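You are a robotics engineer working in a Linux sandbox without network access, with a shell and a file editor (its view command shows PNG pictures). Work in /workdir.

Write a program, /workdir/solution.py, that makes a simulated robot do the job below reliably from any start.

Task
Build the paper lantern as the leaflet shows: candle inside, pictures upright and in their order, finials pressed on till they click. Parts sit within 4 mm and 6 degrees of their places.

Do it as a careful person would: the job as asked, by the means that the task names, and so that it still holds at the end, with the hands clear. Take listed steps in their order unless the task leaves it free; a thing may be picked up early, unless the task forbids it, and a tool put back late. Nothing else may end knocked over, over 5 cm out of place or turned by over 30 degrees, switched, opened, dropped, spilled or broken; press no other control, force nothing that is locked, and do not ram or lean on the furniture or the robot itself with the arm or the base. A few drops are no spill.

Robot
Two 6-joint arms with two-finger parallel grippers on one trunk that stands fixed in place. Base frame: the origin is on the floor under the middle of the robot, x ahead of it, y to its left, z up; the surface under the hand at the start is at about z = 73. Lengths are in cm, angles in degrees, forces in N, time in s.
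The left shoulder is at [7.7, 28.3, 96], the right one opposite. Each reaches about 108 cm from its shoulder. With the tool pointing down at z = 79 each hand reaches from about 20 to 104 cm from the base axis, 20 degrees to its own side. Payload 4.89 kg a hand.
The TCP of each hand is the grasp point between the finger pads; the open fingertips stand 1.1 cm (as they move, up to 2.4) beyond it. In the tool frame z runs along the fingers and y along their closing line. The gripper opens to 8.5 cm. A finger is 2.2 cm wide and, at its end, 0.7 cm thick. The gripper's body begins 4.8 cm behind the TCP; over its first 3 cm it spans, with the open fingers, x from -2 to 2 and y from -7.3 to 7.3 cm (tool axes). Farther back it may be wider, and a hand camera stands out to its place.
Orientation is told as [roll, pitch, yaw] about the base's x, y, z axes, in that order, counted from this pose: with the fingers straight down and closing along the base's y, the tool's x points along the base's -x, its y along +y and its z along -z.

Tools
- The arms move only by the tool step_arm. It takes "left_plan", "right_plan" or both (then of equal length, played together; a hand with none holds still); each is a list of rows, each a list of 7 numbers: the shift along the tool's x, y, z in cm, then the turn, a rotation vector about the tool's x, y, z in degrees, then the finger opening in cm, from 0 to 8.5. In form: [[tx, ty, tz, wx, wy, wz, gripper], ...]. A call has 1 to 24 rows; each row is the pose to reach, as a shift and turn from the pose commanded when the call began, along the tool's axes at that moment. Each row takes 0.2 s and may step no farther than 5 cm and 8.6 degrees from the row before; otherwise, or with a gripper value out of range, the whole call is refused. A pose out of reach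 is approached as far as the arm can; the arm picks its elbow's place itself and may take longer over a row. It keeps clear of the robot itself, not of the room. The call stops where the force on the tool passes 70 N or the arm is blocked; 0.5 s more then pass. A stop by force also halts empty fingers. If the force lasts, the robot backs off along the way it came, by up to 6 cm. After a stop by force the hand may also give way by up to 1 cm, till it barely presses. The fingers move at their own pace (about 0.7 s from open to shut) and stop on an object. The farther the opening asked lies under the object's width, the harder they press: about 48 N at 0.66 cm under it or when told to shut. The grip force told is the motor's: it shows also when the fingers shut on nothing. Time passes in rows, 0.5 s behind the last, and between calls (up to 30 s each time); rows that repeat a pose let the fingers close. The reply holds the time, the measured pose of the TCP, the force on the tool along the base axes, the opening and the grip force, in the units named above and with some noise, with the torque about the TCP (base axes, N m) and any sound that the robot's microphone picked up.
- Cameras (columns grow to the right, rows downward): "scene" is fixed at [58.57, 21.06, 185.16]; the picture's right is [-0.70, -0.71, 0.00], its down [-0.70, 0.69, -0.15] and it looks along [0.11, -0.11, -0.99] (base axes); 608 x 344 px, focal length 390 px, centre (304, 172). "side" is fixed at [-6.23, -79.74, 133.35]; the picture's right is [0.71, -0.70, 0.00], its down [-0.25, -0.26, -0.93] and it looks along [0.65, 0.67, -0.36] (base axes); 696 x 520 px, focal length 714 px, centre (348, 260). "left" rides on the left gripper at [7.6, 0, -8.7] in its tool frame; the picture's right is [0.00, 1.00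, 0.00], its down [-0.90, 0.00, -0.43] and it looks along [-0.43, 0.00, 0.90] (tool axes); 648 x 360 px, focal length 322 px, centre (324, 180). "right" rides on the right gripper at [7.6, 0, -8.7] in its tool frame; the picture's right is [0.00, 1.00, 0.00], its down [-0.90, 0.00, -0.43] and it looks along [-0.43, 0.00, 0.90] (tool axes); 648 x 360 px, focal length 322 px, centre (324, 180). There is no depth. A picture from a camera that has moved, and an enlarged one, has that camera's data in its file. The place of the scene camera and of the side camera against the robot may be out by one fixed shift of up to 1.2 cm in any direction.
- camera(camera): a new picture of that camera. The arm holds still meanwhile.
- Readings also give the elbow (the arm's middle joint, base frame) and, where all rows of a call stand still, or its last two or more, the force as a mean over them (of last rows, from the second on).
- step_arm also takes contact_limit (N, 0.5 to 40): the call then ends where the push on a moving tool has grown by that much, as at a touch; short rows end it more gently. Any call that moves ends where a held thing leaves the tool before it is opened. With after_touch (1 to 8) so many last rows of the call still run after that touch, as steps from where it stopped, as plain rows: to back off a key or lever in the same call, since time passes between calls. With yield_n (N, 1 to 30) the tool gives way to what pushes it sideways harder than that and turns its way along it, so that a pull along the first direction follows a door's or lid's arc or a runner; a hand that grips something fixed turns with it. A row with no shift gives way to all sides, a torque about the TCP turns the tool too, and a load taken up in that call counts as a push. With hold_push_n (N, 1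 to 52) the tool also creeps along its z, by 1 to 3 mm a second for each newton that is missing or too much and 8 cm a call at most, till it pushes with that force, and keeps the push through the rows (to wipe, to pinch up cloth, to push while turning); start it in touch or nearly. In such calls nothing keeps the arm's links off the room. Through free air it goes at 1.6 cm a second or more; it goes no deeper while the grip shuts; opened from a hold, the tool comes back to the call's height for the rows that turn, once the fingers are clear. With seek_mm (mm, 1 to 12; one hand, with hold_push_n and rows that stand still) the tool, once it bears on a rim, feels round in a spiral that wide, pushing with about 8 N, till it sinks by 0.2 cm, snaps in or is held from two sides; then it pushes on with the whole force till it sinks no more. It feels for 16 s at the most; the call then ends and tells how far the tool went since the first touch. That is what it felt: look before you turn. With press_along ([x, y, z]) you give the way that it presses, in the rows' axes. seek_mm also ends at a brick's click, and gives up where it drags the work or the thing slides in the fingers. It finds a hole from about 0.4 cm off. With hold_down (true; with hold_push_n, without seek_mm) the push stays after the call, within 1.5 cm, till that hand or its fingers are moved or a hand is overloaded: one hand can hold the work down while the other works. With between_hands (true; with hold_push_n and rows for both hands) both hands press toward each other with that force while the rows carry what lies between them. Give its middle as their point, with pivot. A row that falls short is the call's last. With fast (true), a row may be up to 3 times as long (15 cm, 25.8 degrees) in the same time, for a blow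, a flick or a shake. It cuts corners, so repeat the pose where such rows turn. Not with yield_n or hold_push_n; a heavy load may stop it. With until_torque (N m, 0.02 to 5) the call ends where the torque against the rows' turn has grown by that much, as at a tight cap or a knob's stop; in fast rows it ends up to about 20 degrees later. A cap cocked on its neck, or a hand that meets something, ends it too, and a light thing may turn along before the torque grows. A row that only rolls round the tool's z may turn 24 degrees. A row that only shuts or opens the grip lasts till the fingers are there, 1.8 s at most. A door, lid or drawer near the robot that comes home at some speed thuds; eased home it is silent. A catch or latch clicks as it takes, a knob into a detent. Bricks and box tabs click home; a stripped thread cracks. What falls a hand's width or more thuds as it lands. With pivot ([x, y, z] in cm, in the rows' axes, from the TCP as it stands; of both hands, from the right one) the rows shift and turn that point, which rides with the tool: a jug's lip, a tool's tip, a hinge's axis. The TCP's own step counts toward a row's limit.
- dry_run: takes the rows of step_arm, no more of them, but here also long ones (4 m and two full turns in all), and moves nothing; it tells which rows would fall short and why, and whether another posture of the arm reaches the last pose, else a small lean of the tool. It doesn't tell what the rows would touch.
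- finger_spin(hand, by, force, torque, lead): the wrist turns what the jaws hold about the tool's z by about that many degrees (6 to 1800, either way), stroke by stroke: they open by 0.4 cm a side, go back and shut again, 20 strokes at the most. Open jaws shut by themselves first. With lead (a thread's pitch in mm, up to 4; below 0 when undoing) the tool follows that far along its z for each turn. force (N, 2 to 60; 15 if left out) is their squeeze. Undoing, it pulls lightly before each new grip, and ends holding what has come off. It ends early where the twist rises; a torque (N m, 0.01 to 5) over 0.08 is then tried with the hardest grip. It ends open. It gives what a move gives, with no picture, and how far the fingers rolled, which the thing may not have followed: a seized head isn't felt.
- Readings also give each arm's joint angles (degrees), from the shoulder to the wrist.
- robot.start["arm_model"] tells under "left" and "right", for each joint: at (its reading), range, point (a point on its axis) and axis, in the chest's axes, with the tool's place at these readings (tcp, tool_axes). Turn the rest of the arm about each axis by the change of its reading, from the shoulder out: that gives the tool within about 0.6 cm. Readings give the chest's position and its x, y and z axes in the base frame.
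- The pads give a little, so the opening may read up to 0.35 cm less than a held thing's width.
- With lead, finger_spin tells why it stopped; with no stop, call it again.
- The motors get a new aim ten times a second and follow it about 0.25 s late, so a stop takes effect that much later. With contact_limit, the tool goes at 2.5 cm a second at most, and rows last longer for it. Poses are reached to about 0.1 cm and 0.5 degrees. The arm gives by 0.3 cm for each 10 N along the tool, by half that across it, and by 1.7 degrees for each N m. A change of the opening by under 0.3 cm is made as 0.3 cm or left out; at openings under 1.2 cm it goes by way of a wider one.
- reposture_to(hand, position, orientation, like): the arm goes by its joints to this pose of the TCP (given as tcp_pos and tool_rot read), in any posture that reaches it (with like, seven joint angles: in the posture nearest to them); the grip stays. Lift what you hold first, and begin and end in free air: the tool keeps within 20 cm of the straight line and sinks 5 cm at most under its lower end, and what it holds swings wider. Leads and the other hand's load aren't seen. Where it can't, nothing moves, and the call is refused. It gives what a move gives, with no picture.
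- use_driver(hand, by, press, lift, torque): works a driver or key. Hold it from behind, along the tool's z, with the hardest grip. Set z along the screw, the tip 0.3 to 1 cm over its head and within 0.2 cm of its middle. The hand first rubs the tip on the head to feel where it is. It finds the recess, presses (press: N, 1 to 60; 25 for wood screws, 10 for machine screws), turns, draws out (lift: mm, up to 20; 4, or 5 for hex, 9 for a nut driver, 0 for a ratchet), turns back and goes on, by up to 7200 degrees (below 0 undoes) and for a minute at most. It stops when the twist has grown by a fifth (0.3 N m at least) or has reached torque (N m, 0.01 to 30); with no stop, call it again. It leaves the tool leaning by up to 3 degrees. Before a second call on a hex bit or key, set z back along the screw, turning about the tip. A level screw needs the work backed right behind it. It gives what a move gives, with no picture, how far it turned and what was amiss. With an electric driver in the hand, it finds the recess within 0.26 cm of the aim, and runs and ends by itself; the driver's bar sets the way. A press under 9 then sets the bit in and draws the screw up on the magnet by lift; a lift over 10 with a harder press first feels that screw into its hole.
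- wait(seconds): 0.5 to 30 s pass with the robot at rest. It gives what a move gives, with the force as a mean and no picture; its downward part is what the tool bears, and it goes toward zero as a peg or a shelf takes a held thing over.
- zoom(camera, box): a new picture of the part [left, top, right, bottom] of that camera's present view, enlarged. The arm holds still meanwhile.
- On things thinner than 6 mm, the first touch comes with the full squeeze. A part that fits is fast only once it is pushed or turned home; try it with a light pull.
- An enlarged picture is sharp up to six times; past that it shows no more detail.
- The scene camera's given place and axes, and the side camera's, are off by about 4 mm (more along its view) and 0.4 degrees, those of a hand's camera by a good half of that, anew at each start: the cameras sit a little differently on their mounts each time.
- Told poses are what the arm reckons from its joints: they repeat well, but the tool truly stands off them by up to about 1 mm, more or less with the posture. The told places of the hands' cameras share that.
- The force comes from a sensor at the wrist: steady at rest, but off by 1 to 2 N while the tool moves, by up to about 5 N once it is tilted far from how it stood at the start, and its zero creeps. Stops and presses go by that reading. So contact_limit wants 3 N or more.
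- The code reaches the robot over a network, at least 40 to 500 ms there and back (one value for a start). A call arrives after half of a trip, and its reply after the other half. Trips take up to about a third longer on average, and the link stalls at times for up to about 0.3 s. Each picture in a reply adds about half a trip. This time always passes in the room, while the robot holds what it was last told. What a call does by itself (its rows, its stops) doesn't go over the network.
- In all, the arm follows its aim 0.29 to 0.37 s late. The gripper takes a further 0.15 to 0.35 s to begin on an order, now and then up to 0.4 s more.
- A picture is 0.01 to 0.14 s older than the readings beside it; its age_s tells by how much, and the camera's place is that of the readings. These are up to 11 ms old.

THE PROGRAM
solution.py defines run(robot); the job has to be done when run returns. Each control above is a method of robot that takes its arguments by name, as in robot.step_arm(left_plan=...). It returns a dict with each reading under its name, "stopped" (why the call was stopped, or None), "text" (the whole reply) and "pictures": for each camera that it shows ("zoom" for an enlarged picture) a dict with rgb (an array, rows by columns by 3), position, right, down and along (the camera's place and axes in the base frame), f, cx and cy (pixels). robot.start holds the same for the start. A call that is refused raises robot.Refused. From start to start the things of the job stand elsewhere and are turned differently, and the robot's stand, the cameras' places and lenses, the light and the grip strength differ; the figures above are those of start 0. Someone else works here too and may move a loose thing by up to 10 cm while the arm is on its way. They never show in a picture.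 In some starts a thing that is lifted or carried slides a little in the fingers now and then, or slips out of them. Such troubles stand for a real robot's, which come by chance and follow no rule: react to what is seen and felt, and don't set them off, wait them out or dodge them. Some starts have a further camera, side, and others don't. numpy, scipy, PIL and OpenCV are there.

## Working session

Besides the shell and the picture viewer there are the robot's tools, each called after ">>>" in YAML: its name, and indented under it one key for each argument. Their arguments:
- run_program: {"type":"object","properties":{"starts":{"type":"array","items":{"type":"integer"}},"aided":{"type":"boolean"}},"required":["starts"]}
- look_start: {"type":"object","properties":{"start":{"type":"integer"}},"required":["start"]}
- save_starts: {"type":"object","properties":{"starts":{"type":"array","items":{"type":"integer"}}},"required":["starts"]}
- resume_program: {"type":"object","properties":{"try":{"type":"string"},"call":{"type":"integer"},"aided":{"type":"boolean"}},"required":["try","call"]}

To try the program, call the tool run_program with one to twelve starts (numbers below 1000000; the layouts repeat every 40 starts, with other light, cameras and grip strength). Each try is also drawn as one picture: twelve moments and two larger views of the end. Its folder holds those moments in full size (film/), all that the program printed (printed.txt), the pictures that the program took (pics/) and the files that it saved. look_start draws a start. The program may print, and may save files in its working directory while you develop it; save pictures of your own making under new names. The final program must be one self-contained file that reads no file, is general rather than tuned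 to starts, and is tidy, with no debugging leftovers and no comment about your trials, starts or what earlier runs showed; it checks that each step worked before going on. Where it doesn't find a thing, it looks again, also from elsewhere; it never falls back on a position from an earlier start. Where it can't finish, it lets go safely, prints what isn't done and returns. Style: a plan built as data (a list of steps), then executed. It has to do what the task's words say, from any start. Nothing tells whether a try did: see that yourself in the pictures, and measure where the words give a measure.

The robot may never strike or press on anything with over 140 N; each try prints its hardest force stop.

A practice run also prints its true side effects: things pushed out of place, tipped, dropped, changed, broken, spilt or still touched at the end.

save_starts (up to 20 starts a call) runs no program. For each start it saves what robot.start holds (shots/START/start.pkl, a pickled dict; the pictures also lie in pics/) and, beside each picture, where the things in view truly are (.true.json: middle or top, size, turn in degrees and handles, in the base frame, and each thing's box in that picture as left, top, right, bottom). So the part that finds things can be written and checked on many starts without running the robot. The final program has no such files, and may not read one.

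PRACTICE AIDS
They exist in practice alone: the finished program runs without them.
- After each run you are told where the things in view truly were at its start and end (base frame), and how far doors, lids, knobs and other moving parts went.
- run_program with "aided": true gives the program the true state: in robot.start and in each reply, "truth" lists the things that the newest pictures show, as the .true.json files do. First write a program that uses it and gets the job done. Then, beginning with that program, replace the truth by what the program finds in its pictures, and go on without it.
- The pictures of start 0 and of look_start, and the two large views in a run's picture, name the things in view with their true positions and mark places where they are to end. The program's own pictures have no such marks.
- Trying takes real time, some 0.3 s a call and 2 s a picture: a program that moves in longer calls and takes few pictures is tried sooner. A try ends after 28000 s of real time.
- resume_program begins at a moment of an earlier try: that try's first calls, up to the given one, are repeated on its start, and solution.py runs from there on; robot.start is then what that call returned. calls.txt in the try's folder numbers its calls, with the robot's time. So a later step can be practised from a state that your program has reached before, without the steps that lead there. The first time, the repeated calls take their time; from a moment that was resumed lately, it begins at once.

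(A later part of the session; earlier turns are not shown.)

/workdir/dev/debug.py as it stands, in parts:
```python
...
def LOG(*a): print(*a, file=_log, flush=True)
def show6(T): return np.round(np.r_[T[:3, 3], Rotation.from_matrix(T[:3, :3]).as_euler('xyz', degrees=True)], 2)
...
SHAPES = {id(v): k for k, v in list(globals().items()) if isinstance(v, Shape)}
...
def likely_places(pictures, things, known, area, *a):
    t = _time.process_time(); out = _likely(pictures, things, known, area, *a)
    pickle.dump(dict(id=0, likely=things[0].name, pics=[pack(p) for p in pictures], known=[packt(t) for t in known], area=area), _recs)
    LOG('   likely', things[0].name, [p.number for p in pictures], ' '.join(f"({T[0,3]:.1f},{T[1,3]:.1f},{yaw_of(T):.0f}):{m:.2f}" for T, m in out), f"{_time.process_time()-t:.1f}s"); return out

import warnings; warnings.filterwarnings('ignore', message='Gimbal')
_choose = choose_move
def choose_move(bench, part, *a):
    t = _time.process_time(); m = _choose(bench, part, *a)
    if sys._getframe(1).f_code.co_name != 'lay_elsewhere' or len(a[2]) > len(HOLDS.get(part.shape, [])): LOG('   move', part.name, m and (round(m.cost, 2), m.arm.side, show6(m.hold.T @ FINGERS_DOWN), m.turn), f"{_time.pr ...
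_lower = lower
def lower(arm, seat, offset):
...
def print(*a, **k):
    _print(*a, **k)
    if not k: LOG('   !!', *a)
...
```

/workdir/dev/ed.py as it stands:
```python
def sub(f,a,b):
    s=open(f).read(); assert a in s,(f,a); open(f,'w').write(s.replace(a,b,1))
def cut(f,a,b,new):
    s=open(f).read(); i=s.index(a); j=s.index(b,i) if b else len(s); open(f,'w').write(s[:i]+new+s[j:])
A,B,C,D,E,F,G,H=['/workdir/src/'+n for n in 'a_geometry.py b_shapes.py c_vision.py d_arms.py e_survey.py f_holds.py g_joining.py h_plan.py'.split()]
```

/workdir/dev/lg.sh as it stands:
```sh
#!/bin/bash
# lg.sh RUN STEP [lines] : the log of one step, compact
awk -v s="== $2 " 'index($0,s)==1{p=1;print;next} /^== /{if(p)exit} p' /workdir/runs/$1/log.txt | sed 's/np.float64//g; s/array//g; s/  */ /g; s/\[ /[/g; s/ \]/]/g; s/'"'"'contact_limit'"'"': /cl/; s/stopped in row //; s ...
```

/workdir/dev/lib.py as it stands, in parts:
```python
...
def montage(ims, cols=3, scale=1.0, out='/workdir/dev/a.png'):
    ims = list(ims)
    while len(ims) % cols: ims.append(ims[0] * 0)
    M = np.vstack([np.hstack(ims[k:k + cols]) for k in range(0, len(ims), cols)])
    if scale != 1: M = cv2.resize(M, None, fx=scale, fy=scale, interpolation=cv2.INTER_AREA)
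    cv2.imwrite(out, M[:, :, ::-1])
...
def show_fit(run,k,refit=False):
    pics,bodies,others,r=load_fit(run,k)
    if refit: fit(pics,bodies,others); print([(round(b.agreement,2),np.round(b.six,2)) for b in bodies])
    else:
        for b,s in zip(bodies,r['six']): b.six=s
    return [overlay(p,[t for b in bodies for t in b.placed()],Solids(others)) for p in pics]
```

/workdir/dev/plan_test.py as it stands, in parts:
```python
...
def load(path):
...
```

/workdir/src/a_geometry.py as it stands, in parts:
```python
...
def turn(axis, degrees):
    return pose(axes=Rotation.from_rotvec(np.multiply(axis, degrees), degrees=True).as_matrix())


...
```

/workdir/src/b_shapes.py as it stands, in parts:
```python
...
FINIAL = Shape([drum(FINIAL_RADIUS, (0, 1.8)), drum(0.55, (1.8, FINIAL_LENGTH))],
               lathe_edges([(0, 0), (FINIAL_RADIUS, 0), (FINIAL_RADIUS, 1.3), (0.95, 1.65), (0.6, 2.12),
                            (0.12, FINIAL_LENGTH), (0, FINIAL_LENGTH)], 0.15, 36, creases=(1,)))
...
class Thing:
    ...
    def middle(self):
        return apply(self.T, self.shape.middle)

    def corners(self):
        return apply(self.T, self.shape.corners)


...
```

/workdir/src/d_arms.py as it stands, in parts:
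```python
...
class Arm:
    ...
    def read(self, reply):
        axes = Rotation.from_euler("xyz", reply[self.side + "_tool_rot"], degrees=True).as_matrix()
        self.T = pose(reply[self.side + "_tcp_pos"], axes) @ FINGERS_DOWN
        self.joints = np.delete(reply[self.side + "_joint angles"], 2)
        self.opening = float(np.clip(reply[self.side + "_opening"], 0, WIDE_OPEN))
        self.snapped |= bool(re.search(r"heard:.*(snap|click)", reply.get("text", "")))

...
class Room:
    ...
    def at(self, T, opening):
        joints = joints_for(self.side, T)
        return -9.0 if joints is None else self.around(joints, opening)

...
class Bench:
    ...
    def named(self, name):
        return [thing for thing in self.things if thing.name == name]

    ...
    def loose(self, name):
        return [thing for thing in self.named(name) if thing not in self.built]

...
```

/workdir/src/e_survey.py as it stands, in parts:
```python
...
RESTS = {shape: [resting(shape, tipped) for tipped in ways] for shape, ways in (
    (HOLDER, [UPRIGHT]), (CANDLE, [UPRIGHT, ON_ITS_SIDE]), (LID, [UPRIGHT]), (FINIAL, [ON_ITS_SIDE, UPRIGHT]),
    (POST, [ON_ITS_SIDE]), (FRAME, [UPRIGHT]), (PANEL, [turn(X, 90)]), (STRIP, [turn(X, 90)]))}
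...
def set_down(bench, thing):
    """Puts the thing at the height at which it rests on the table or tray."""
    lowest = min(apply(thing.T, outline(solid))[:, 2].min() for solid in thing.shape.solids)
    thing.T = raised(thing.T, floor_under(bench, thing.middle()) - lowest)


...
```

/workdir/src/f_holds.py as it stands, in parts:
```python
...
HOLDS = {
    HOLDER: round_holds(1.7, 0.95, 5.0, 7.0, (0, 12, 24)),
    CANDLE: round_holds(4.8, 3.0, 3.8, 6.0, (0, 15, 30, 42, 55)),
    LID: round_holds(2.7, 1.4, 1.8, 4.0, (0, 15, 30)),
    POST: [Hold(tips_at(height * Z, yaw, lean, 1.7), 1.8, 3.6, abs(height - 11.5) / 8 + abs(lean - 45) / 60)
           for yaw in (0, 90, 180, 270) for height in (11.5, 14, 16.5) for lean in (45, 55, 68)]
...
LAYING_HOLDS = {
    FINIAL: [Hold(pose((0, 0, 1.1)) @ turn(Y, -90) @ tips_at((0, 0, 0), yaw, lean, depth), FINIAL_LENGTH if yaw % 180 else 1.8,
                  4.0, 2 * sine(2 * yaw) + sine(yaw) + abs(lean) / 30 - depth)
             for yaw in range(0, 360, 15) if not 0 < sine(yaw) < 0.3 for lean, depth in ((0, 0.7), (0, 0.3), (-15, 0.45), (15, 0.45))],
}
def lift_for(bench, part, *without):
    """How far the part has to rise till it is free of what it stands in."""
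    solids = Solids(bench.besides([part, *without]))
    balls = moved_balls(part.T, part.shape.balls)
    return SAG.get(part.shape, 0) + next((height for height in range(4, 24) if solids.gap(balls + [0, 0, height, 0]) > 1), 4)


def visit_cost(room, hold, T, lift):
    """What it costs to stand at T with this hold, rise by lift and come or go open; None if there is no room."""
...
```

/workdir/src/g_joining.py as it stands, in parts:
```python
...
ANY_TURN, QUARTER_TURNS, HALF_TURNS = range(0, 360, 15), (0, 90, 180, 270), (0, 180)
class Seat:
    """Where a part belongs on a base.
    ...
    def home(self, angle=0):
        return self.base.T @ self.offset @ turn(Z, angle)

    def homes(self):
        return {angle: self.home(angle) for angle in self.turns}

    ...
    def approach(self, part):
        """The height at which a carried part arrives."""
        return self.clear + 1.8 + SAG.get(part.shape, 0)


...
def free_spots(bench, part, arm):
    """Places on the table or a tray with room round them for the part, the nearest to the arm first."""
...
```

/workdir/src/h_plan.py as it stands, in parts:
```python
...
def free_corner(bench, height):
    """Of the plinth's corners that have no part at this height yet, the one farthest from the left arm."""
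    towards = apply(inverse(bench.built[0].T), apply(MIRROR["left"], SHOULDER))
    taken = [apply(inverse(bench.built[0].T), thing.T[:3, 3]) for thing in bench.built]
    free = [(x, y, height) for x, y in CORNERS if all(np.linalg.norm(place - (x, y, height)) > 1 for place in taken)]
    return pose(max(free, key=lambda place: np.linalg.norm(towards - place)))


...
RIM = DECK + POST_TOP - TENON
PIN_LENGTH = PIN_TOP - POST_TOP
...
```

View /workdir/dev/a.png

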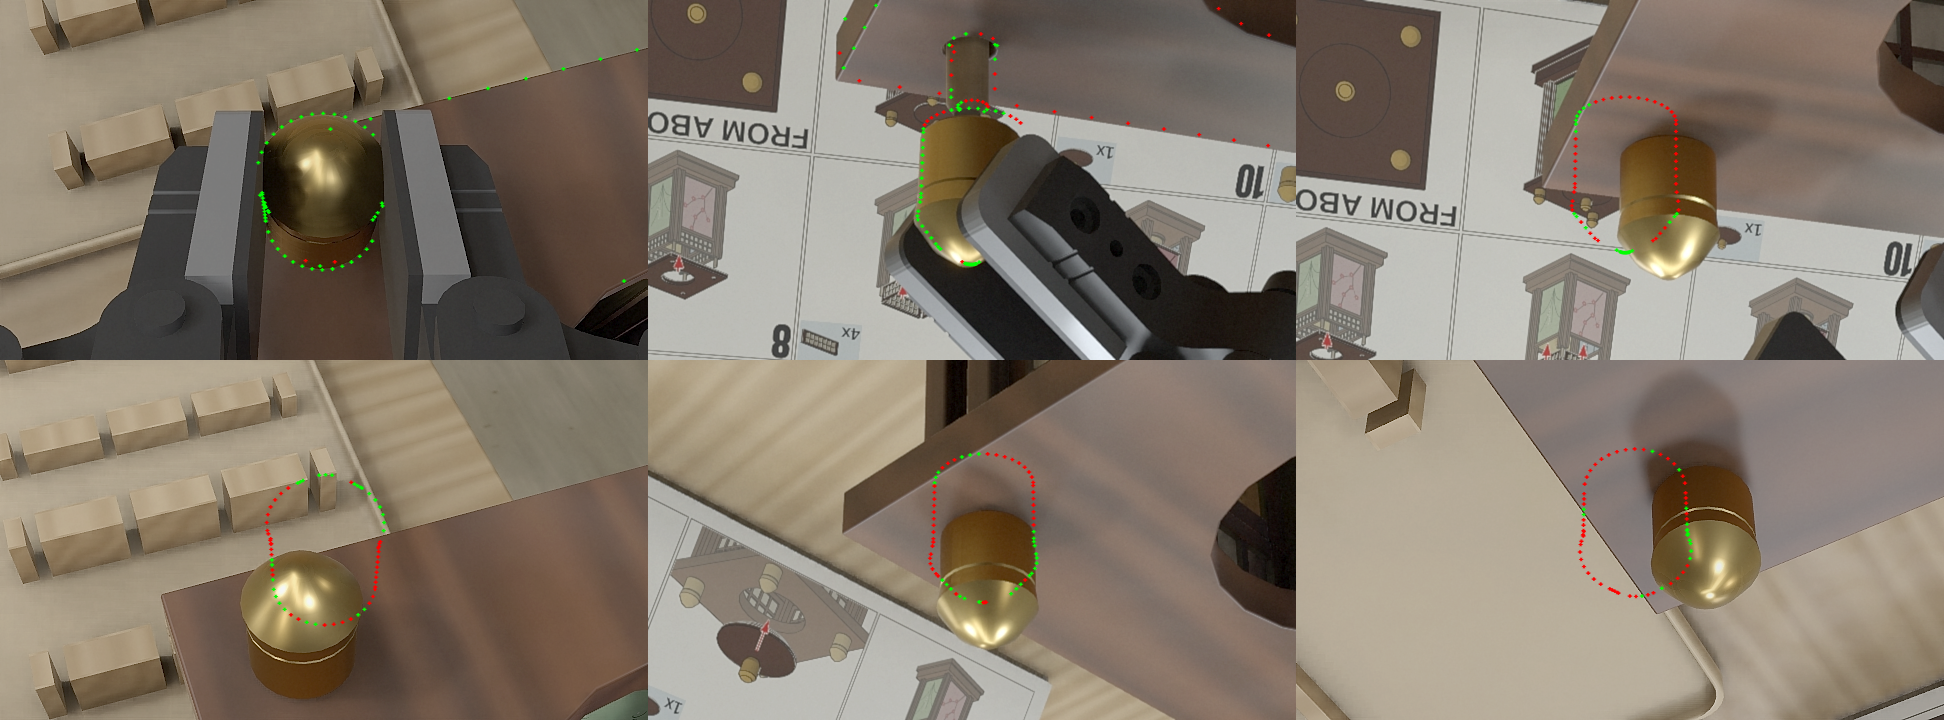

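```bash
cd /workdir && for s in 42 59 73 78; do grep -B2 -A3 "hold_push_n" runs/016_start$s/log.txt | grep -v lower | sed 's/{.hold_push.*]}/PUSH/; s/  */ /g; s/, /,/g' | cut -c1-130; done | head -64; grep -n "step_arm" runs/016_start53/calls.txt | sed -n '1p'; grep -E "^(463|464|465)\b" runs/016_start53/calls.txt | cut -c1-400
```

```text
 #445 l n=12 g=0.0 {'contact_limit': 7} -> [75.02,7.1,96.65] [1.1,55.6,55.9] o=1.82 F=[0.7,-1.8,2.1] stopped in row 12 (left hand)
 #446 l n=8 g=0.0 PUSH -> [75.11,7.14,96.22] [-0.2,56.4,55.3] o=1.82 F=[-0.5,-4.4,48.7] heard: snap
 #447 l n=2 g=4.0 -> [75.15,7.14,96.24] [0.0,56.4,55.5] o=4.0 F=[0.0,-1.7,0.8] 
 #448 l n=5 g=4.0 -> [78.1,11.41,97.97] [1.3,55.3,56.0] o=4.0 F=[0.6,-1.6,0.3] heard: pop
 fit119 [146] finial 1.00 [-0.16 0.22 0.09 0.05 0.06 -0. ]
--
 #475 l n=10 g=0.0 {'contact_limit': 7} -> [75.89,18.86,97.05] [1.2,60.4,71.2] o=1.79 F=[0.9,1.5,4.0] 
 #476 l n=8 g=0.0 PUSH -> [76.08,19.0,96.09] [-0.5,61.7,70.0] o=1.82 F=[1.2,3.3,46.4] 
 #477 l n=2 g=4.0 -> [76.14,19.13,96.15] [-0.4,61.8,70.1] o=4.03 F=[1.0,-1.0,-0.1] heard: thud
 #478 l n=5 g=4.0 -> [77.78,24.03,97.46] [1.0,60.3,71.4] o=4.03 F=[0.5,-1.1,0.5] 
 fit136 [159] finial 0.43 [ 0.09 -0.02 -0.16 0.01 0.02 0. ]
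--
 #522 l n=12 g=0.0 {'contact_limit': 7} -> [73.48,17.54,96.65] [-0.9,-59.5,-34.6] o=1.82 F=[0.0,2.6,-0.4] stopped in row 12 (left 
 #523 l n=8 g=0.0 PUSH -> [73.43,17.59,96.07] [0.4,-62.1,-35.9] o=1.82 F=[1.6,1.4,47.6] heard: snap
 #524 l n=2 g=4.0 -> [73.52,17.58,95.91] [1.2,-62.0,-36.4] o=3.97 F=[4.4,1.2,43.7] 
 #525 l n=5 g=4.0 -> [70.04,20.02,96.26] [-1.1,-59.6,-34.1] o=4.13 F=[1.7,1.9,-2.4] stopped in row 4 (left hand): the held thing l
 fit154 [175] finial 0.60 [ 0.13 -0.08 -0.19 0.01 0.14 -0.01]
--
 #549 l n=12 g=0.0 {'contact_limit': 7} -> [60.8,7.32,96.36] [0.1,-69.7,-19.6] o=1.82 F=[1.9,2.9,-0.3] stopped in row 11 (left han
 #550 l n=8 g=0.0 PUSH -> [60.72,7.3,95.73] [0.2,-72.9,-19.6] o=1.82 F=[2.2,3.8,47.2] heard: snap
 #551 l n=2 g=4.0 -> [60.71,7.25,95.63] [-0.2,-72.9,-19.4] o=3.84 F=[3.4,-0.3,45.2] 
 #552 l n=5 g=4.0 -> [55.03,9.32,95.79] [-0.2,-69.7,-19.3] o=4.0 F=[1.3,2.5,-1.9] 
 fit160 [184] finial 0.59 [ 0.21 -0.09 -0.22 0.06 0.15 -0.01]
 #474 l n=12 g=0.0 {'contact_limit': 7} -> [72.46,-11.89,96.63] [-0.6,57.0,104.0] o=1.88 F=[3.2,0.2,2.8] stopped in row 12 (left h
 #475 l n=8 g=0.0 PUSH -> [72.42,-11.81,96.17] [-1.5,59.2,102.8] o=1.88 F=[2.3,-1.3,46.1] heard: snap
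 #476 l n=2 g=4.0 -> [72.45,-11.77,96.18] [-0.6,59.3,103.5] o=4.03 F=[3.8,-0.3,1.1] 
 #477 l n=5 g=4.0 -> [71.07,-6.62,97.36] [-0.4,56.9,104.1] o=4.03 F=[3.4,-0.4,0.7] 
 fit123 [155] finial 0.36 [-0.07 -0.03 -0.02 0.01 -0.02 -0. ]
--
 #498 l n=12 g=0.0 {'contact_limit': 7} -> [76.38,-0.23,96.6] [-1.7,56.6,58.4] o=1.88 F=[4.1,0.0,3.2] stopped in row 12 (left hand
 #499 l n=8 g=0.0 PUSH -> [76.46,-0.13,96.2] [-2.3,57.8,58.1] o=1.85 F=[2.3,0.4,48.6] heard: snap
 #500 l n=2 g=4.0 -> [76.48,-0.15,96.22] [-1.1,57.8,59.1] o=3.99 F=[4.2,-1.4,1.5] 
 #501 l n=5 g=4.0 -> [79.1,4.48,97.71] [-1.2,56.6,59.1] o=3.99 F=[3.2,-1.2,1.1] 
 fit129 [163] finial 0.98 [-0.03 0.05 0.07 -0.08 -0.08 0.01]
--
 #521 l n=12 g=0.0 {'contact_limit': 7} -> [60.42,-8.37,96.39] [1.1,-72.1,-31.5] o=1.85 F=[1.1,2.1,1.0] stopped in row 12 (left ha
 #522 l n=8 g=0.0 PUSH -> [60.36,-8.37,95.66] [1.0,-74.8,-31.4] o=1.85 F=[1.8,1.3,47.0] heard: snap
 #523 l n=2 g=4.0 -> [60.4,-8.4,95.57] [0.8,-75.0,-31.3] o=3.93 F=[3.6,0.8,46.5] 
 #524 l n=5 g=4.0 -> [55.24,-5.3,95.33] [2.3,-71.7,-32.8] o=4.09 F=[1.5,1.4,-0.9] stopped in row 5 (left hand): the held thing lef
 fit134 [170] finial 0.58 [ 0.14 -0.16 -0.46 0.08 0.03 0. ]
 #545 l n=12 g=0.0 {'contact_limit': 7} -> [76.24,-7.17,96.34] [-3.4,-62.6,20.0] o=1.89 F=[0.5,0.1,5.9] 
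 #546 l n=8 g=0.0 PUSH -> [76.07,-7.21,96.0] [-4.7,-64.9,21.6] o=1.89 F=[2.5,0.8,47.8] heard: snap
 #547 l n=2 g=4.0 -> [76.19,-7.15,95.81] [-5.7,-64.3,22.4] o=3.97 F=[4.2,0.5,43.7] 
 #548 l n=5 g=4.0 -> [70.7,-8.86,96.35] [-2.7,-62.3,19.2] o=4.13 F=[0.5,0.4,-1.5] stopped in row 5 (left hand): the held thing lef
 fit135 [187] finial 0.47 [ 0.11 0.03 0.09 -0.05 -0.05 -0. ]
 #455 l n=12 g=0.0 {'contact_limit': 7} -> [77.48,2.56,97.07] [0.9,50.7,-157.1] o=1.84 F=[1.5,0.3,-0.3] stopped in row 12 (left ha
 #456 l n=8 g=0.0 PUSH -> [77.39,2.5,96.4] [1.2,52.6,-156.5] o=1.84 F=[2.2,1.7,47.5] heard: snap
 #457 l n=2 g=4.0 -> [77.47,2.52,96.43] [0.6,52.3,-156.9] o=4.01 F=[1.0,0.3,-1.9] 
 #458 l n=5 g=4.0 -> [72.81,0.73,97.79] [0.8,50.2,-157.2] o=4.01 F=[1.4,0.7,-2.6] heard: pop
 fit127 [149] finial 0.33 [ 0.12 -0.06 -0.02 0.01 0.02 -0. ]
1:1 2.1 s step_arm
463 1027.8 s step_arm
464 1030.8 s step_arm
465 1032.8 s step_arm
```

```bash
cd /workdir && grep -h -B5 -A1 "!! the finial is not between\|!! the finial was not\|!! the finial is not where" runs/016_start{76,65,73}/log.txt | grep -v "^--\|move\|g=8.5" | sed 's/  */ /g; s/, /,/g; s/.contact_limit.: /cl/; s/stopped in row//' | cut -c1-130 | head -60
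```

```text
 fit121 [140] finial 1.00 [ 0.19 -0. -0.02 0. 0. 1.7 ]
 #434 l n=3 g=4.0 -> [89.5,34.28,81.81] [0.4,-30.0,26.0] o=4.0 F=[-2.5,-0.8,-1.6] 
 #435 l n=18 g=4.0 {cl7} -> [92.48,35.73,76.12] [0.4,-29.9,26.0] o=4.0 F=[-2.0,-0.9,-1.8] 
 fit122 [141] finial 0.26 [ 0.37 -0.82 0. 0. 0. -8.18]
 #437 l n=6 g=4.0 -> [89.52,34.27,81.84] [0.4,-30.1,26.0] o=4.0 F=[-2.1,0.0,-1.9] 
 !! the finial is not between the fingers: looking for it
 #438 l n=2 g=4.0 -> [89.52,34.28,81.82] [0.4,-30.1,26.0] o=4.0 F=[-2.1,0.0,-1.7] 
 #501 l n=18 g=4.0 {cl7} -> [74.6,33.21,76.14] [0.1,29.8,76.3] o=4.04 F=[1.7,2.4,-1.0] 
 fit143 [164] finial 0.98 [ 0. -0.02 -0.01 0. 0. 0.1 ]
 #503 l n=2 g=0.0 -> [74.64,33.24,76.37] [0.1,30.0,77.0] o=2.16 F=[1.1,2.7,4.0] 
 #504 l n=2 g=4.0 -> [74.64,33.25,76.37] [0.2,30.0,77.0] o=4.04 F=[1.3,2.2,-0.8] 
 #505 l n=5 g=4.0 -> [75.38,36.34,81.84] [0.1,30.0,76.5] o=4.04 F=[2.1,1.7,-0.3] 
 !! the finial was not gripped: looking for it
 #506 l n=2 g=4.0 -> [75.39,36.34,81.8] [0.2,30.0,76.5] o=4.04 F=[2.3,1.8,-0.2] 
 #511 l n=12 g=6.5 -> [76.21,36.42,81.78] [0.0,30.0,79.8] o=6.52 F=[1.3,1.7,0.3] 
 fit150 [167] finial 0.90 [ 0.05 -0.05 -0.01 0. 0. 0.28]
 #513 l n=3 g=4.0 -> [76.3,36.35,81.82] [0.0,29.9,80.2] o=4.04 F=[1.8,1.6,-0.8] 
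 #514 l n=18 g=4.0 {cl7} -> [75.82,33.48,76.63] [0.0,29.9,80.2] o=4.04 F=[1.9,1.6,-1.4]  18 (left hand): the force on the tool cha
 #515 l n=5 g=4.0 -> [76.3,36.32,81.75] [0.0,29.9,80.2] o=4.04 F=[1.8,2.1,-1.2] 
 !! the finial is not between the fingers: looking for it
 #516 l n=2 g=4.0 -> [76.31,36.32,81.75] [0.0,29.9,80.2] o=4.04 F=[1.9,2.1,-1.1] 
 #524 l n=18 g=4.0 {cl7} -> [75.81,33.27,76.16] [0.1,29.8,80.1] o=4.04 F=[1.6,1.6,-0.8] 
 fit158 [171] finial 0.97 [ 0.08 -0.02 -0.01 0. 0. 0.06]
 #526 l n=2 g=0.0 -> [75.69,33.19,76.16] [0.2,29.8,80.5] o=2.12 F=[0.6,1.6,-0.7] 
 #527 l n=2 g=4.0 -> [75.77,33.18,76.16] [-0.2,30.1,80.1] o=4.04 F=[1.4,1.7,-0.8] 
 #528 l n=5 g=4.0 -> [76.31,36.44,81.78] [-0.2,30.1,80.1] o=4.08 F=[1.9,2.2,-1.2] 
 !! the finial was not gripped: looking for it
 #529 l n=2 g=4.1 -> [76.32,36.44,81.76] [-0.2,30.1,80.1] o=4.08 F=[2.0,2.2,-1.4] 
 #537 l n=18 g=4.0 {cl7} -> [75.84,33.02,76.16] [0.0,30.0,86.2] o=4.04 F=[1.6,1.7,-1.3] 
 fit166 [175] finial 0.94 [ 0.01 -0.02 -0.01 0. 0. -0.24]
 #539 l n=2 g=0.0 -> [75.81,33.03,76.19] [0.1,30.0,86.3] o=2.16 F=[0.1,1.7,-0.8] 
 #540 l n=2 g=4.0 -> [75.89,32.97,76.19] [0.1,30.0,86.3] o=4.04 F=[1.4,1.7,-1.5] 
 #541 l n=5 g=4.0 -> [76.11,36.24,81.75] [0.1,30.0,86.3] o=4.04 F=[1.6,1.9,-1.3] 
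 !! the finial was not gripped: looking for it
 #542 l n=2 g=4.0 -> [76.12,36.25,81.75] [0.1,30.0,86.3] o=4.04 F=[2.0,2.1,-1.3] 
 #550 l n=18 g=4.0 {cl7} -> [76.0,32.82,76.13] [-0.2,29.9,91.4] o=3.96 F=[1.0,1.8,-1.0] 
 fit174 [179] finial 0.97 [ 0.02 0. -0.01 0. 0. -0.36]
 #552 l n=2 g=0.0 -> [75.99,32.82,76.14] [-0.2,30.0,91.4] o=0.0 F=[1.5,2.0,-0.4] 
 #553 l n=2 g=4.0 -> [75.99,32.82,76.14] [-0.2,30.0,91.4] o=4.0 F=[1.1,2.1,-1.1] 
 #554 l n=5 g=4.0 -> [75.92,36.04,81.75] [-0.3,30.0,91.4] o=4.0 F=[2.3,0.9,-1.6] 
 !! the finial was not gripped: looking for it
 #555 l n=2 g=4.0 -> [75.92,36.04,81.76] [-0.2,30.0,91.4] o=4.0 F=[2.5,0.7,-1.4] 
 #457 l n=3 g=6.5 -> [67.64,-5.95,80.47] [-0.1,42.0,-128.8] o=6.52 F=[0.2,-0.3,-0.4] 
 fit121 [146] finial 0.94 [-0.09 0.15 -0.01 0. 0. -0.3 ]
 #459 l n=3 g=4.0 -> [67.52,-5.84,80.48] [-0.1,42.0,-128.9] o=4.03 F=[0.8,-0.5,-0.4] 
 #460 l n=18 g=4.0 {cl7} -> [70.11,-2.54,75.81] [0.4,42.0,-128.9] o=4.0 F=[-0.8,0.0,-0.1]  18 (left hand): the force on the tool c
 #461 l n=6 g=4.0 -> [67.49,-5.86,80.45] [0.3,42.0,-128.9] o=4.03 F=[0.7,-0.7,-0.6] 
 !! the finial is not between the fingers: looking for it
 #462 l n=2 g=4.0 -> [67.5,-5.84,80.45] [0.2,42.0,-128.9] o=4.03 F=[1.1,-0.5,-0.4] 
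 #471 l n=2 g=6.5 -> [67.51,-5.9,80.49] [0.2,42.1,-128.8] o=6.52 F=[0.7,-1.0,-0.3] 
 fit128 [149] finial 0.96 [ 0.02 0.01 -0.01 0. 0. -0.15]
 #473 l n=3 g=4.0 -> [67.54,-5.81,80.5] [0.2,42.1,-128.8] o=4.03 F=[0.5,-0.7,-0.7] 
 #474 l n=18 g=4.0 {cl7} -> [70.13,-2.59,75.79] [0.8,42.1,-128.7] o=4.03 F=[0.6,-0.7,0.1]  18 (left hand): the force on the tool c
 #475 l n=6 g=4.0 -> [67.47,-5.84,80.44] [0.6,42.1,-128.7] o=4.03 F=[0.9,-0.5,-1.0] 
 !! the finial is not between the fingers: looking for it
 #476 l n=2 g=4.0 -> [67.48,-5.83,80.44] [0.6,42.1,-128.7] o=4.03 F=[0.5,-0.9,-0.6] 
 #577 l n=18 g=6.5 -> [97.25,15.05,81.31] [-0.1,-30.1,-41.0] o=6.53 F=[0.2,-0.4,-0.1] 
 fit149 [197] finial 0.21 [-0.04 0.26 -0. 0. 0. 2.69]
 !! the finial is not where it was: looking for it
 #579 l n=2 g=6.5 -> [97.25,15.06,81.32] [-0.1,-30.0,-41.0] o=6.53 F=[0.3,-0.7,0.0] 
```

```bash
cd /workdir && dev/lg.sh 016_start42 18 22 140; for s in 42 59 67 76; do grep -h "move finial" runs/016_start$s/log.txt | tail -2 | cut -c1-100; done
```

```text
== 18 finial 2 call 449 t=1031 real=1599
 move finial ((1.26),'left',([-1.87,0. ,2.45,0. ,-60. ,0.]),330) 0.2s
 move finial ((1.55),'left',([-1.86,0. ,2.09,0. ,72. ,180.]),255) 0.1s
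 move finial ((1.16),'left',([-1.87,0. ,2.45,0. ,60. ,180.]),255) 0.3s
 #450 r n=16 g=8.5 -> [50.01,-47.94,113.08] [-0.1,0.1,0.0] o=8.51 F=[0.7,-0.4,0.0] 
 #451 l n=17 g=6.5 -> [83.77,58.27,81.48] [0.0,-30.0,102.5] o=6.53 F=[0.6,-0.7,0.2] 
 fit120 [147] finial 0.97 [-0.1 0.21 -0.01 0. 0. 2.34]
 #453 l n=3 g=4.0 -> [83.89,58.55,81.48] [0.0,-30.0,105.1] o=4.0 F=[0.6,-0.2,0.5] 
 #454 l n=18 g=4.0 {cl7} -> [83.04,61.73,75.84] [0.0,-30.0,105.1] o=4.0 F=[0.7,-0.1,1.0] 
 fit121 [148] finial 0.92 [-0.03 0.11 0.03 0. 0. 1.]
 #456 l n=2 g=0.0 -> [83.05,61.72,75.84] [0.0,-30.0,105.1] o=1.79 F=[0.8,-0.2,1.1] 
 #457 l n=10 g=0.0 {cl15} -> [83.03,61.73,79.82] [0.0,-30.0,105.1] o=1.79 F=[0.2,-0.2,-0.7] 
 #458 l n=17 g=0.0 -> [75.67,18.46,99.57] [-2.3,59.8,68.1] o=1.79 F=[0.9,-0.8,0.6] 
 #459 r n=18 g=8.5 -> [62.83,13.43,107.72] [-0.2,-52.5,14.9] o=8.51 F=[-1.3,-2.8,2.9] 
 fit122 [149,150] finial 0.75 [-0.22 -0.04 0.52 0.05 -0.84 -0.09] | plinth+ 0.87 [0.08 0.02 -0.02 0. 0. -0.12]
 fit123 [149,150] finial 0.69 [0.54 0.04 0.06 0.02 3.35 0.23] | plinth+ 0.85 [0.07 0.02 -0.01 0. 0. -0.16]
 fit124 [149,150] finial 0.42 [-0.45 -0.15 -0.18 1.12 -4.23 1.35] | plinth+ 0.92 [0.07 0.02 -0.01 0. 0. -0.13]
 fit125 [149,150] finial 0.63 [0.28 -0.15 -0.14 1.94 4.06 2.17] | plinth+ 0.88 [0.06 0.03 -0.03 0. 0. 0.07]
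 #462 l n=2 g=0.0 {cl6} -> [75.78,18.76,98.67] [-1.9,60.8,68.5] o=1.79 F=[0.9,-1.6,0.5] 
 fit126 [151,152] finial 0.68 [-0.15 -0.02 0.19 0.43 0.5 0.66] | plinth+ 0.94 [-0.01 -0.14 0.02 0. 0. 0.03]
 fit127 [153,154] finial 0.68 [-0.02 0.01 0.06 0.23 -0.35 0.51] | plinth+ 0.89 [-0.01 0.07 0. 0. 0. -0.01]
 fit128 [153,154] finial 0.66 [-0.19 -0.04 0.48 0.43 0.78 0.34] | plinth+ 0.81 [-0. 0.08 -0.01 0. 0. 0.12]
   move finial None 0.2s
   move finial None 0.2s
   move finial None 0.3s
   move finial None 0.3s
   move finial None 0.1s
   move finial None 0.1s
   move finial None 0.1s
   move finial None 0.1s
```

```bash
cd /workdir && python - <<'EOF'
exec(open('/workdir/dev/lib.py').read())
ims=[]
for r,k in (('76',121),('76',122),('76',143),('76',174),('65',128),('42',121),('42',126),('73',149)): ims+=show_fit('016_start'+r,k)
montage(ims[:9],3,0.85)
EOF
```

```text
(no output)
```

View /workdir/dev/a.png

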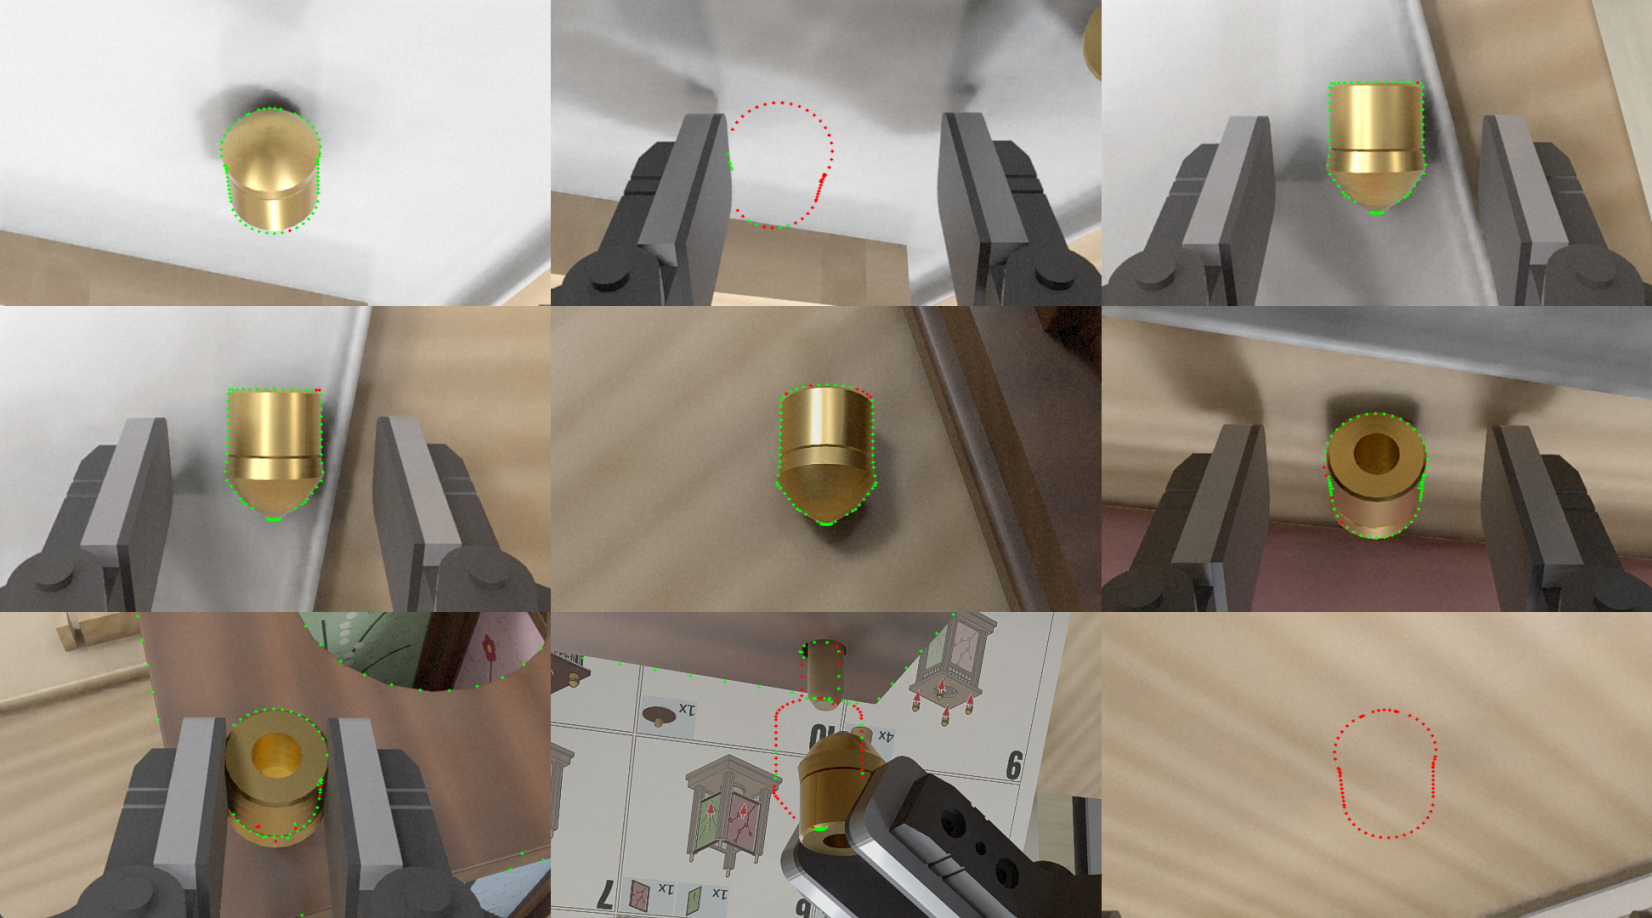

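```bash
cd /workdir && cat > dev/t10.py <<'EOF'
import sys
A=sys.argv[1:]; sys.argv=sys.argv[:1]
exec(open('/workdir/dev/plan_test.py').read())
for a in A:
    b,_=load(f'/workdir/runs/{a}.pkl')
    print(a,'bin',b.named('bin')[0].corners()[0],'stand',show6(b.named('stand')[0].T)[[0,1,5]],'plinth',show6(b.built[0].T)[[0,1,5]],'lid',show6(b.named('lid')[0].T)[:2])
    for f in b.loose('finial'):
        room=b.room(b.left,[f],alone=True); lift=lift_for(b,f)
        g=lambda hs:[round(float(room.at(f.T@h.T,h.opening)),2) for h in hs]
        print('  ',np.round(f.middle(),1),'axis',np.round(f.T[:2,2],2),'lift',lift,'direct',sorted(g(HOLDS[FINIAL]))[-3:],sum(visit_cost(room,h,f.T@h.T,lift) is not None for h in HOLDS[FINIAL]),'lay',sorted(g(LAYING_HOLDS[FINIAL]))[-3:],sum(visit_cost(room,h,f.T@h.T,lift) is not None for h in LAYING_HOLDS[FINIAL]))
    seat=Seat(b.built[0], free_corner(b, RIM + 1), ANY_TURN, PIN_LENGTH - 1)
    print('  seat',np.round(seat.home()[:3,3],1),[sum(visit_cost(room,h,T@h.T,3) is not None for T in seat.homes().values()) for h in HOLDS[FINIAL]])
EOF
python dev/t10.py 016_start42/state20 016_start59/state20 016_start67/state19 016_start76/state19
```

```text
016_start42/state20 bin [64.  67.5 73. ] stand [92.02 45.49 -0.05] plinth [68.19 12.07 -1.04] lid [75.21 37.94]
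   [78.2 25.3 73.9] axis [-0.71 -0.7 ] lift 4 direct [-3.56, -3.56, -3.56] 0 lay [0.69, 0.69, 0.72] 54
  seat [62.8 17.7 94. ] [8, 15, 19, 10, 15, 20, 8, 15, 19, 10, 15, 20, 8, 15, 19, 10, 15, 20, 8, 15, 19, 10, 15, 20]
016_start59/state20 bin [63.5 53.  73. ] stand [92.49 28.14 -6.13] plinth [68.93 -5.44 74.31] lid [84.93 30.67]
   [86.1 21.  74.3] axis [0.95 0.31] lift 4 direct [-2.43, -2.43, -2.43] 0 lay [0.81, 0.81, 0.84] 68
  seat [65.1  1.2 94.1] [7, 12, 13, 9, 13, 15, 7, 12, 13, 9, 13, 15, 7, 12, 13, 9, 13, 15, 7, 12, 13, 9, 13, 15]
016_start67/state19 bin [64. 63. 73.] stand [91.99 40.57 -0.08] plinth [68.96  6.38 -5.98] lid [77.05 31.19]
   [84.6 25.8 73.9] axis [-0.67 -0.74] lift 4 direct [-0.37, -0.25, -0.25] 0 lay [0.3, 0.3, 0.34] 6
   [62.5 35.2 73.9] axis [ 0.08 -1.  ] lift 4 direct [0.01, 0.04, 0.04] 0 lay [0.34, 0.34, 0.37] 0
  seat [62.7  1.4 93.9] [6, 14, 15, 8, 10, 15, 6, 14, 15, 8, 10, 15, 6, 14, 15, 8, 10, 15, 6, 14, 15, 8, 10, 15]
016_start76/state19 bin [73.5 53.  73. ] stand [101.35  30.63   1.17] plinth [ 79.1   -2.4  -16.65] lid [93.63 21.35]
   [84.3 47.7 73.9] axis [1.   0.07] lift 4 direct [-9.0, -1.51, -1.29] 0 lay [0.69, 0.69, 0.69] 28
   [74.3 32.  74.3] axis [0.24 0.97] lift 4 direct [0.03, 0.06, 0.06] 6 lay [0.4, 0.47, 0.55] 32
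  seat [72.2 -6.2 93.9] [6, 11, 11, 8, 10, 13, 6, 11, 11, 8, 10, 13, 6, 11, 11, 8, 10, 13, 6, 11, 11, 8, 10, 13]
```

```bash
cd /workdir && cat > dev/t12.py <<'EOF'
import sys
sys.argv=sys.argv[:1]
exec(open('/workdir/dev/plan_test.py').read())
b,_=load('/workdir/runs/016_start59/state20.pkl')
part=b.loose('finial')[0]; seat=Seat(b.built[0], free_corner(b, RIM + 1), ANY_TURN, PIN_LENGTH - 1)
print(show6(b.named('stand')[0].T), b.front,b.back)
spots=list(free_spots(b,part,b.left)); print(len(spots),[tuple(s[:2,3].round()) for s in spots][:30])
src=part.T
for spot in spots[:2]:
  for yaw in range(0,360,60):
    part.T = spot @ turn(Z, yaw) @ RESTS[FINIAL][0]; set_down(b,part)
    m=choose_move(b, part, seat.homes(), seat.approach(part), HOLDS[part.shape], b.arms)
    T=part.T; part.T=src
    m2=choose_move(b, part, {0:T}, 4, LAYING_HOLDS[FINIAL], b.arms)
    print(yaw,T[:3,3].round(2),m and m.cost, m2 and m2.cost)
EOF
python dev/t12.py | sed 's/np.float64//g'
```

```text
[92.49 28.14 72.9   0.    0.   -6.13] 59.08622962752054 97.48668220891955
45 [((70.0), (26.0)), ((70.0), (30.0)), ((70.0), (34.0)), ((73.0), (26.0)), ((70.0), (38.0)), ((73.0), (30.0)), ((73.0), (22.0)), ((73.0), (34.0)), ((76.0), (26.0)), ((76.0), (22.0)), ((64.0), (10.0)), ((79.0), (22.0)), ((67.0), (10.0)), ((70.0), (10.0)), ((73.0), (10.0)), ((76.0), (10.0)), ((79.0), (10.0)), ((82.0), (10.0)), ((79.0), (6.0)), ((82.0), (6.0)), ((85.0), (6.0)), ((88.0), (6.0)), ((85.0), (2.0)), ((91.0), (6.0)), ((88.0), (2.0)), ((85.0), (-2.0)), ((91.0), (2.0)), ((88.0), (-2.0)), ((85.0), (-6.0)), ((82.0), (-10.0))]
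0 [69.13 26.   74.3 ] 1.2031162967690903 -0.4682753422141036
60 [69.74 24.94 74.3 ] 1.3373577992460342 -0.28859477655500676
120 [70.97 24.94 74.3 ] 1.2616978683534898 -0.03938979252776981
180 [71.58 26.   74.3 ] 1.0579473565366888 1.093610626554409
240 [70.97 27.06 74.3 ] 1.1732391477330708 0.019771068224733956
300 [69.74 27.06 74.3 ] 1.3115464787694626 -0.2294702431081338
0 [69.13 30.   74.3 ] 1.1979892839637998 -0.4535948447097758
60 [69.74 28.94 74.3 ] 1.3289366034122672 -0.2919848044000434
120 [70.97 28.94 74.3 ] 1.2836408859104917 -0.04276310933179733
180 [71.58 30.   74.3 ] 1.0719501008492314 1.0902002206903154
240 [70.97 31.06 74.3 ] 1.1589531348419202 0.045898504128819906
300 [69.74 31.06 74.3 ] 1.3035907304064183 -0.20330221931823056
```

```bash
cd /workdir && python dev/plan_test.py runs/016_start59/state20.pkl runs/016_start42/state20.pkl | cut -c1-200; dev/lg.sh 016_start59 20 14 150; dev/lg.sh 016_start42 20 14 150
```

```text
016_start59 [68.93 -5.44 74.31] LAY(6s) l1.1 l0.2 85s cpu 9s
016_start42 [68.19 12.07 -1.04] LAY(5s) l1.0 l0.2 82s cpu 8s
== 20 finial 4 call 527 t=1034 real=1733
 move finial None 0.0s
 move finial None 0.3s
 move finial None 0.3s
 move finial None 0.3s
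 move finial None 0.3s
 move finial None 0.3s
 move finial None 0.3s
 move finial None 0.3s
 move finial None 0.3s
 move finial None 0.3s
 move finial None 0.3s
 move finial None 0.3s
 move finial None 0.3s
== 20 finial 4 call 553 t=1263 real=2006
 move finial None 0.0s
 move finial None 0.2s
 move finial None 0.2s
 move finial None 0.2s
 move finial None 0.2s
 move finial None 0.2s
 move finial None 0.2s
 move finial None 0.2s
 move finial None 0.2s
 move finial None 0.3s
 move finial None 0.3s
 move finial None 0.2s
 move finial None 0.2s
```

```bash
cd /workdir && python - <<'EOF'
exec(open('dev/ed.py').read())
sub('dev/debug.py','''f"{_time.process_time()-t:.1f}s"); return m
_lower''','''f"{_time.process_time()-t:.1f}s")
    return m
_lower''')
sub('dev/debug.py',"LOG('   likely', things[0].name,","LOG('   likely', SHAPES.get(id(things[0].shape)),")
EOF
dev/lg.sh 016_start48 0 200 130 | grep -v "^ #" | sed -n '16,200p' | grep -A3 "likely sought" | grep -v "^--" | awk 'NR<=14'; echo; dev/lg.sh 016_start71 8 9 140; echo; dev/lg.sh 016_start44 4 34 140
```

```text
 likely sought [12] (86.8,22.5,0):0.48 (75.8,35.3,0):0.11 0.1s
 fit10 [13] sought 0.97 [0.06 -0.03 0.03 0. 0. 0.]
 likely sought [12] (76.8,20.5,0):0.37 (103.2,24.1,0):0.17 0.1s
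 fit11 [14] sought 0.92 [-0.12 -0.03 0. 0. 0. 0.]
 likely sought [12] (74.2,48.5,0):0.22 (74.2,51.9,0):0.19 0.1s
 likely sought [12] (75.6,35.9,60):0.40 (94.0,24.7,150):0.40 (95.0,29.1,-120):0.40 (75.2,42.1,-90):0.38 (75.0,51.1,0):0.24 0.9s
 fit12 [15] sought 0.90 [0.04 -0.06 -0. 0. 0. -0.34]
 fit13 [15] sought 0.56 [0.09 -0.27 0. 0. 0. -3.53]
 fit14 [15] sought 0.64 [-0.61 0.19 -0. 0. 0. -3.11]
 likely sought [12,19] (74.3,48.5,0):0.21 (74.1,51.7,0):0.18 0.4s
 likely sought [12,19] (103.1,30.3,-96):0.25 (103.1,23.9,-96):0.24 9.1s
 likely sought [19,20] (74.3,48.5,0):0.25 (104.1,30.7,0):0.15 0.4s
 likely sought [19,20] (74.1,50.5,96):0.24 (71.7,44.1,168):0.23 10.0s
 likely sought [20,21] (74.3,48.5,0):0.29 (84.9,21.1,0):0.17 0.5s

== 8 bamboo panel call 203 t=400 real=663
 move bamboo panel ((1.73),'left',([-0.02,0. ,12.99,0. ,-12. ,180.]),180) 0.8s
 #204 r n=15 g=8.5 -> [49.95,-47.98,113.11] [-0.1,0.2,-0.1] o=8.52 F=[0.4,-0.6,-0.1] 
 #205 l n=21 g=4.7 -> [80.56,-10.82,92.77] [0.2,-12.0,-91.7] o=4.68 F=[-0.3,0.3,-0.9] 
 #206 l n=1 g=4.7 -> [80.58,-10.8,92.79] [0.2,-12.0,-91.7] o=4.68 F=[-0.4,0.4,-0.8] 
 fit76 [75] bamboo panel 0.89 [0.48 -0.08 -0. 0.97 0. 0.13]
 #208 l n=3 g=2.2 -> [80.9,-10.34,92.8] [-1.0,-12.2,-91.4] o=2.2 F=[-0.4,0.1,-0.5] 
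 #209 l n=18 g=2.2 {cl7} -> [80.89,-10.34,86.3] [-1.0,-12.2,-91.4] o=2.2 F=[-0.1,0.1,0.0] 
 fit77 [76] bamboo panel 0.99 [-0.63 -0.04 0. 0.11 0. -0.92]

== 4 post 1 call 102 t=212 real=366
 move post ((0.18),'left',([-0.49,0. ,11.99,0. ,-45. ,0.]),0) 0.1s
 move post ((0.21),'left',([-0.49,0. ,11.99,0. ,-45. ,0.]),0) 0.1s
 move post ((0.24),'left',([-0.49,0. ,11.99,0. ,-45. ,0.]),0) 0.1s
 move post ((0.27),'left',([-0.49,0. ,11.99,0. ,-45. ,0.]),0) 0.1s
 #103 r n=14 g=8.5 -> [50.1,-47.97,113.12] [-0.3,0.0,0.1] o=8.5 F=[-0.2,0.2,0.8] 
 #104 l n=11 g=6.1 -> [91.24,37.43,90.03] [-0.1,-44.9,-1.2] o=5.98 F=[0.2,-1.5,0.6] 
 fit50 [42] post 0.91 [0.02 0.05 0.01 0.01 0.49 0.02]
 #106 l n=3 g=3.6 -> [91.35,37.45,90.06] [-0.2,-44.4,-1.1] o=3.6 F=[-0.3,-1.4,0.3] 
 #107 l n=18 g=3.6 {cl7} -> [95.95,37.36,85.38] [-0.2,-44.4,-1.1] o=3.6 F=[0.2,-1.4,0.4] 
 fit51 [43] post 0.99 [-0.07 0. -0.01 -0.03 0.26 -0.06]
 #109 l n=2 g=0.0 -> [95.95,37.37,85.4] [-0.2,-44.4,-1.1] o=1.78 F=[0.0,-1.0,0.5] 
 #110 l n=17 g=0.0 {cl15} -> [95.99,37.36,92.94] [-0.2,-44.4,-1.1] o=1.78 F=[0.5,-1.1,-0.6] 
 #111 l n=11 g=0.0 -> [78.13,2.53,93.24] [-0.5,-45.6,-10.3] o=1.78 F=[0.7,-1.3,-0.6] 
 #112 r n=15 g=8.5 -> [78.71,-10.15,90.93] [-0.1,-52.5,90.1] o=8.5 F=[-1.9,0.1,2.5] 
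 fit52 [44,45,46] post 0.92 [0.09 0.03 -0.08 0.05 -0.78 -0.11] | plinth 0.94 [0.11 -0.37 0.08 0. 0. 0.2]
 #116 l n=10 g=0.0 {cl6} -> [78.31,2.13,88.5] [-0.7,-45.0,-10.1] o=1.78 F=[0.5,-1.3,0.0] 
 fit53 [47,48] post 1.00 [-0.01 0.02 -0.15 0.09 0.05 -0.12] | plinth 0.97 [-0.15 0.37 -0.05 0. 0. 0.01]
 #119 l n=1 g=0.0 {cl6} -> [78.38,2.46,88.39] [0.0,-44.9,-10.6] o=1.78 F=[0.5,-0.8,0.0] 
 fit54 [49,50] post 1.00 [0.02 0.01 0.12 0. -0.02 -0.08] | plinth 0.81 [0.13 -0.28 0.07 0. 0. -0.04]
 #122 l n=1 g=0.0 {cl6} -> [78.33,2.12,88.56] [0.0,-44.9,-10.6] o=1.78 F=[0.3,-1.4,-0.3] 
 fit55 [51,52] post 1.00 [-0.01 0. -0.03 -0.06 0.05 -0.05] | plinth 0.85 [-0.01 -0.09 0.04 0. 0. -0.01]
 hover 2 calls [0.02 -0.04 -0.05 0.06 -0.08 0.04]
 #127 l n=12 g=0.0 {cl8} -> [78.33,2.02,87.92] [0.0,-45.0,-10.6] o=1.78 F=[-0.1,-0.5,7.5] 
 #128 l n=2 g=0.0 {cl10} -> [78.32,2.01,87.91] [0.0,-44.9,-10.6] o=1.78 F=[1.1,-0.9,0.9] 2 (left hand): the force on the tool changed 
 lower post left 1.64 (0,0,0)
 #129 l n=3 g=0.0 -> [78.29,2.03,88.51] [0.0,-44.9,-10.6] o=1.78 F=[0.0,-1.1,-0.6] 
 fit56 [53,54,55] post 0.96 [-0. -0. -0.01 -0.04 0.11 -0.03] | plinth 0.89 [-0. -0.04 0.03 0. 0. -0.02]
 hover 4 calls [-0.04 -0.03 0.41 -0.57 0.33 0.09]
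 #137 l n=18 g=0.0 {cl8} -> [78.37,2.14,87.89] [-1.0,-44.7,-10.4] o=1.78 F=[0.5,-1.2,1.0] 18 (left hand): the force on the tool changed 
 lower post left 1.60 (0,0,0)
 #138 l n=3 g=0.0 -> [78.39,2.15,88.56] [-0.9,-44.7,-10.5] o=1.78 F=[0.2,-0.9,0.1] 
 fit57 [56,57,58] post 0.96 [0. -0. 0.01 0.1 0.02 0.11] | plinth 0.89 [0.03 -0. 0.03 0. 0. 0.02]
 hover 1 calls [-0. 0.02 0. 0.07 -0.05 -0.05]
```

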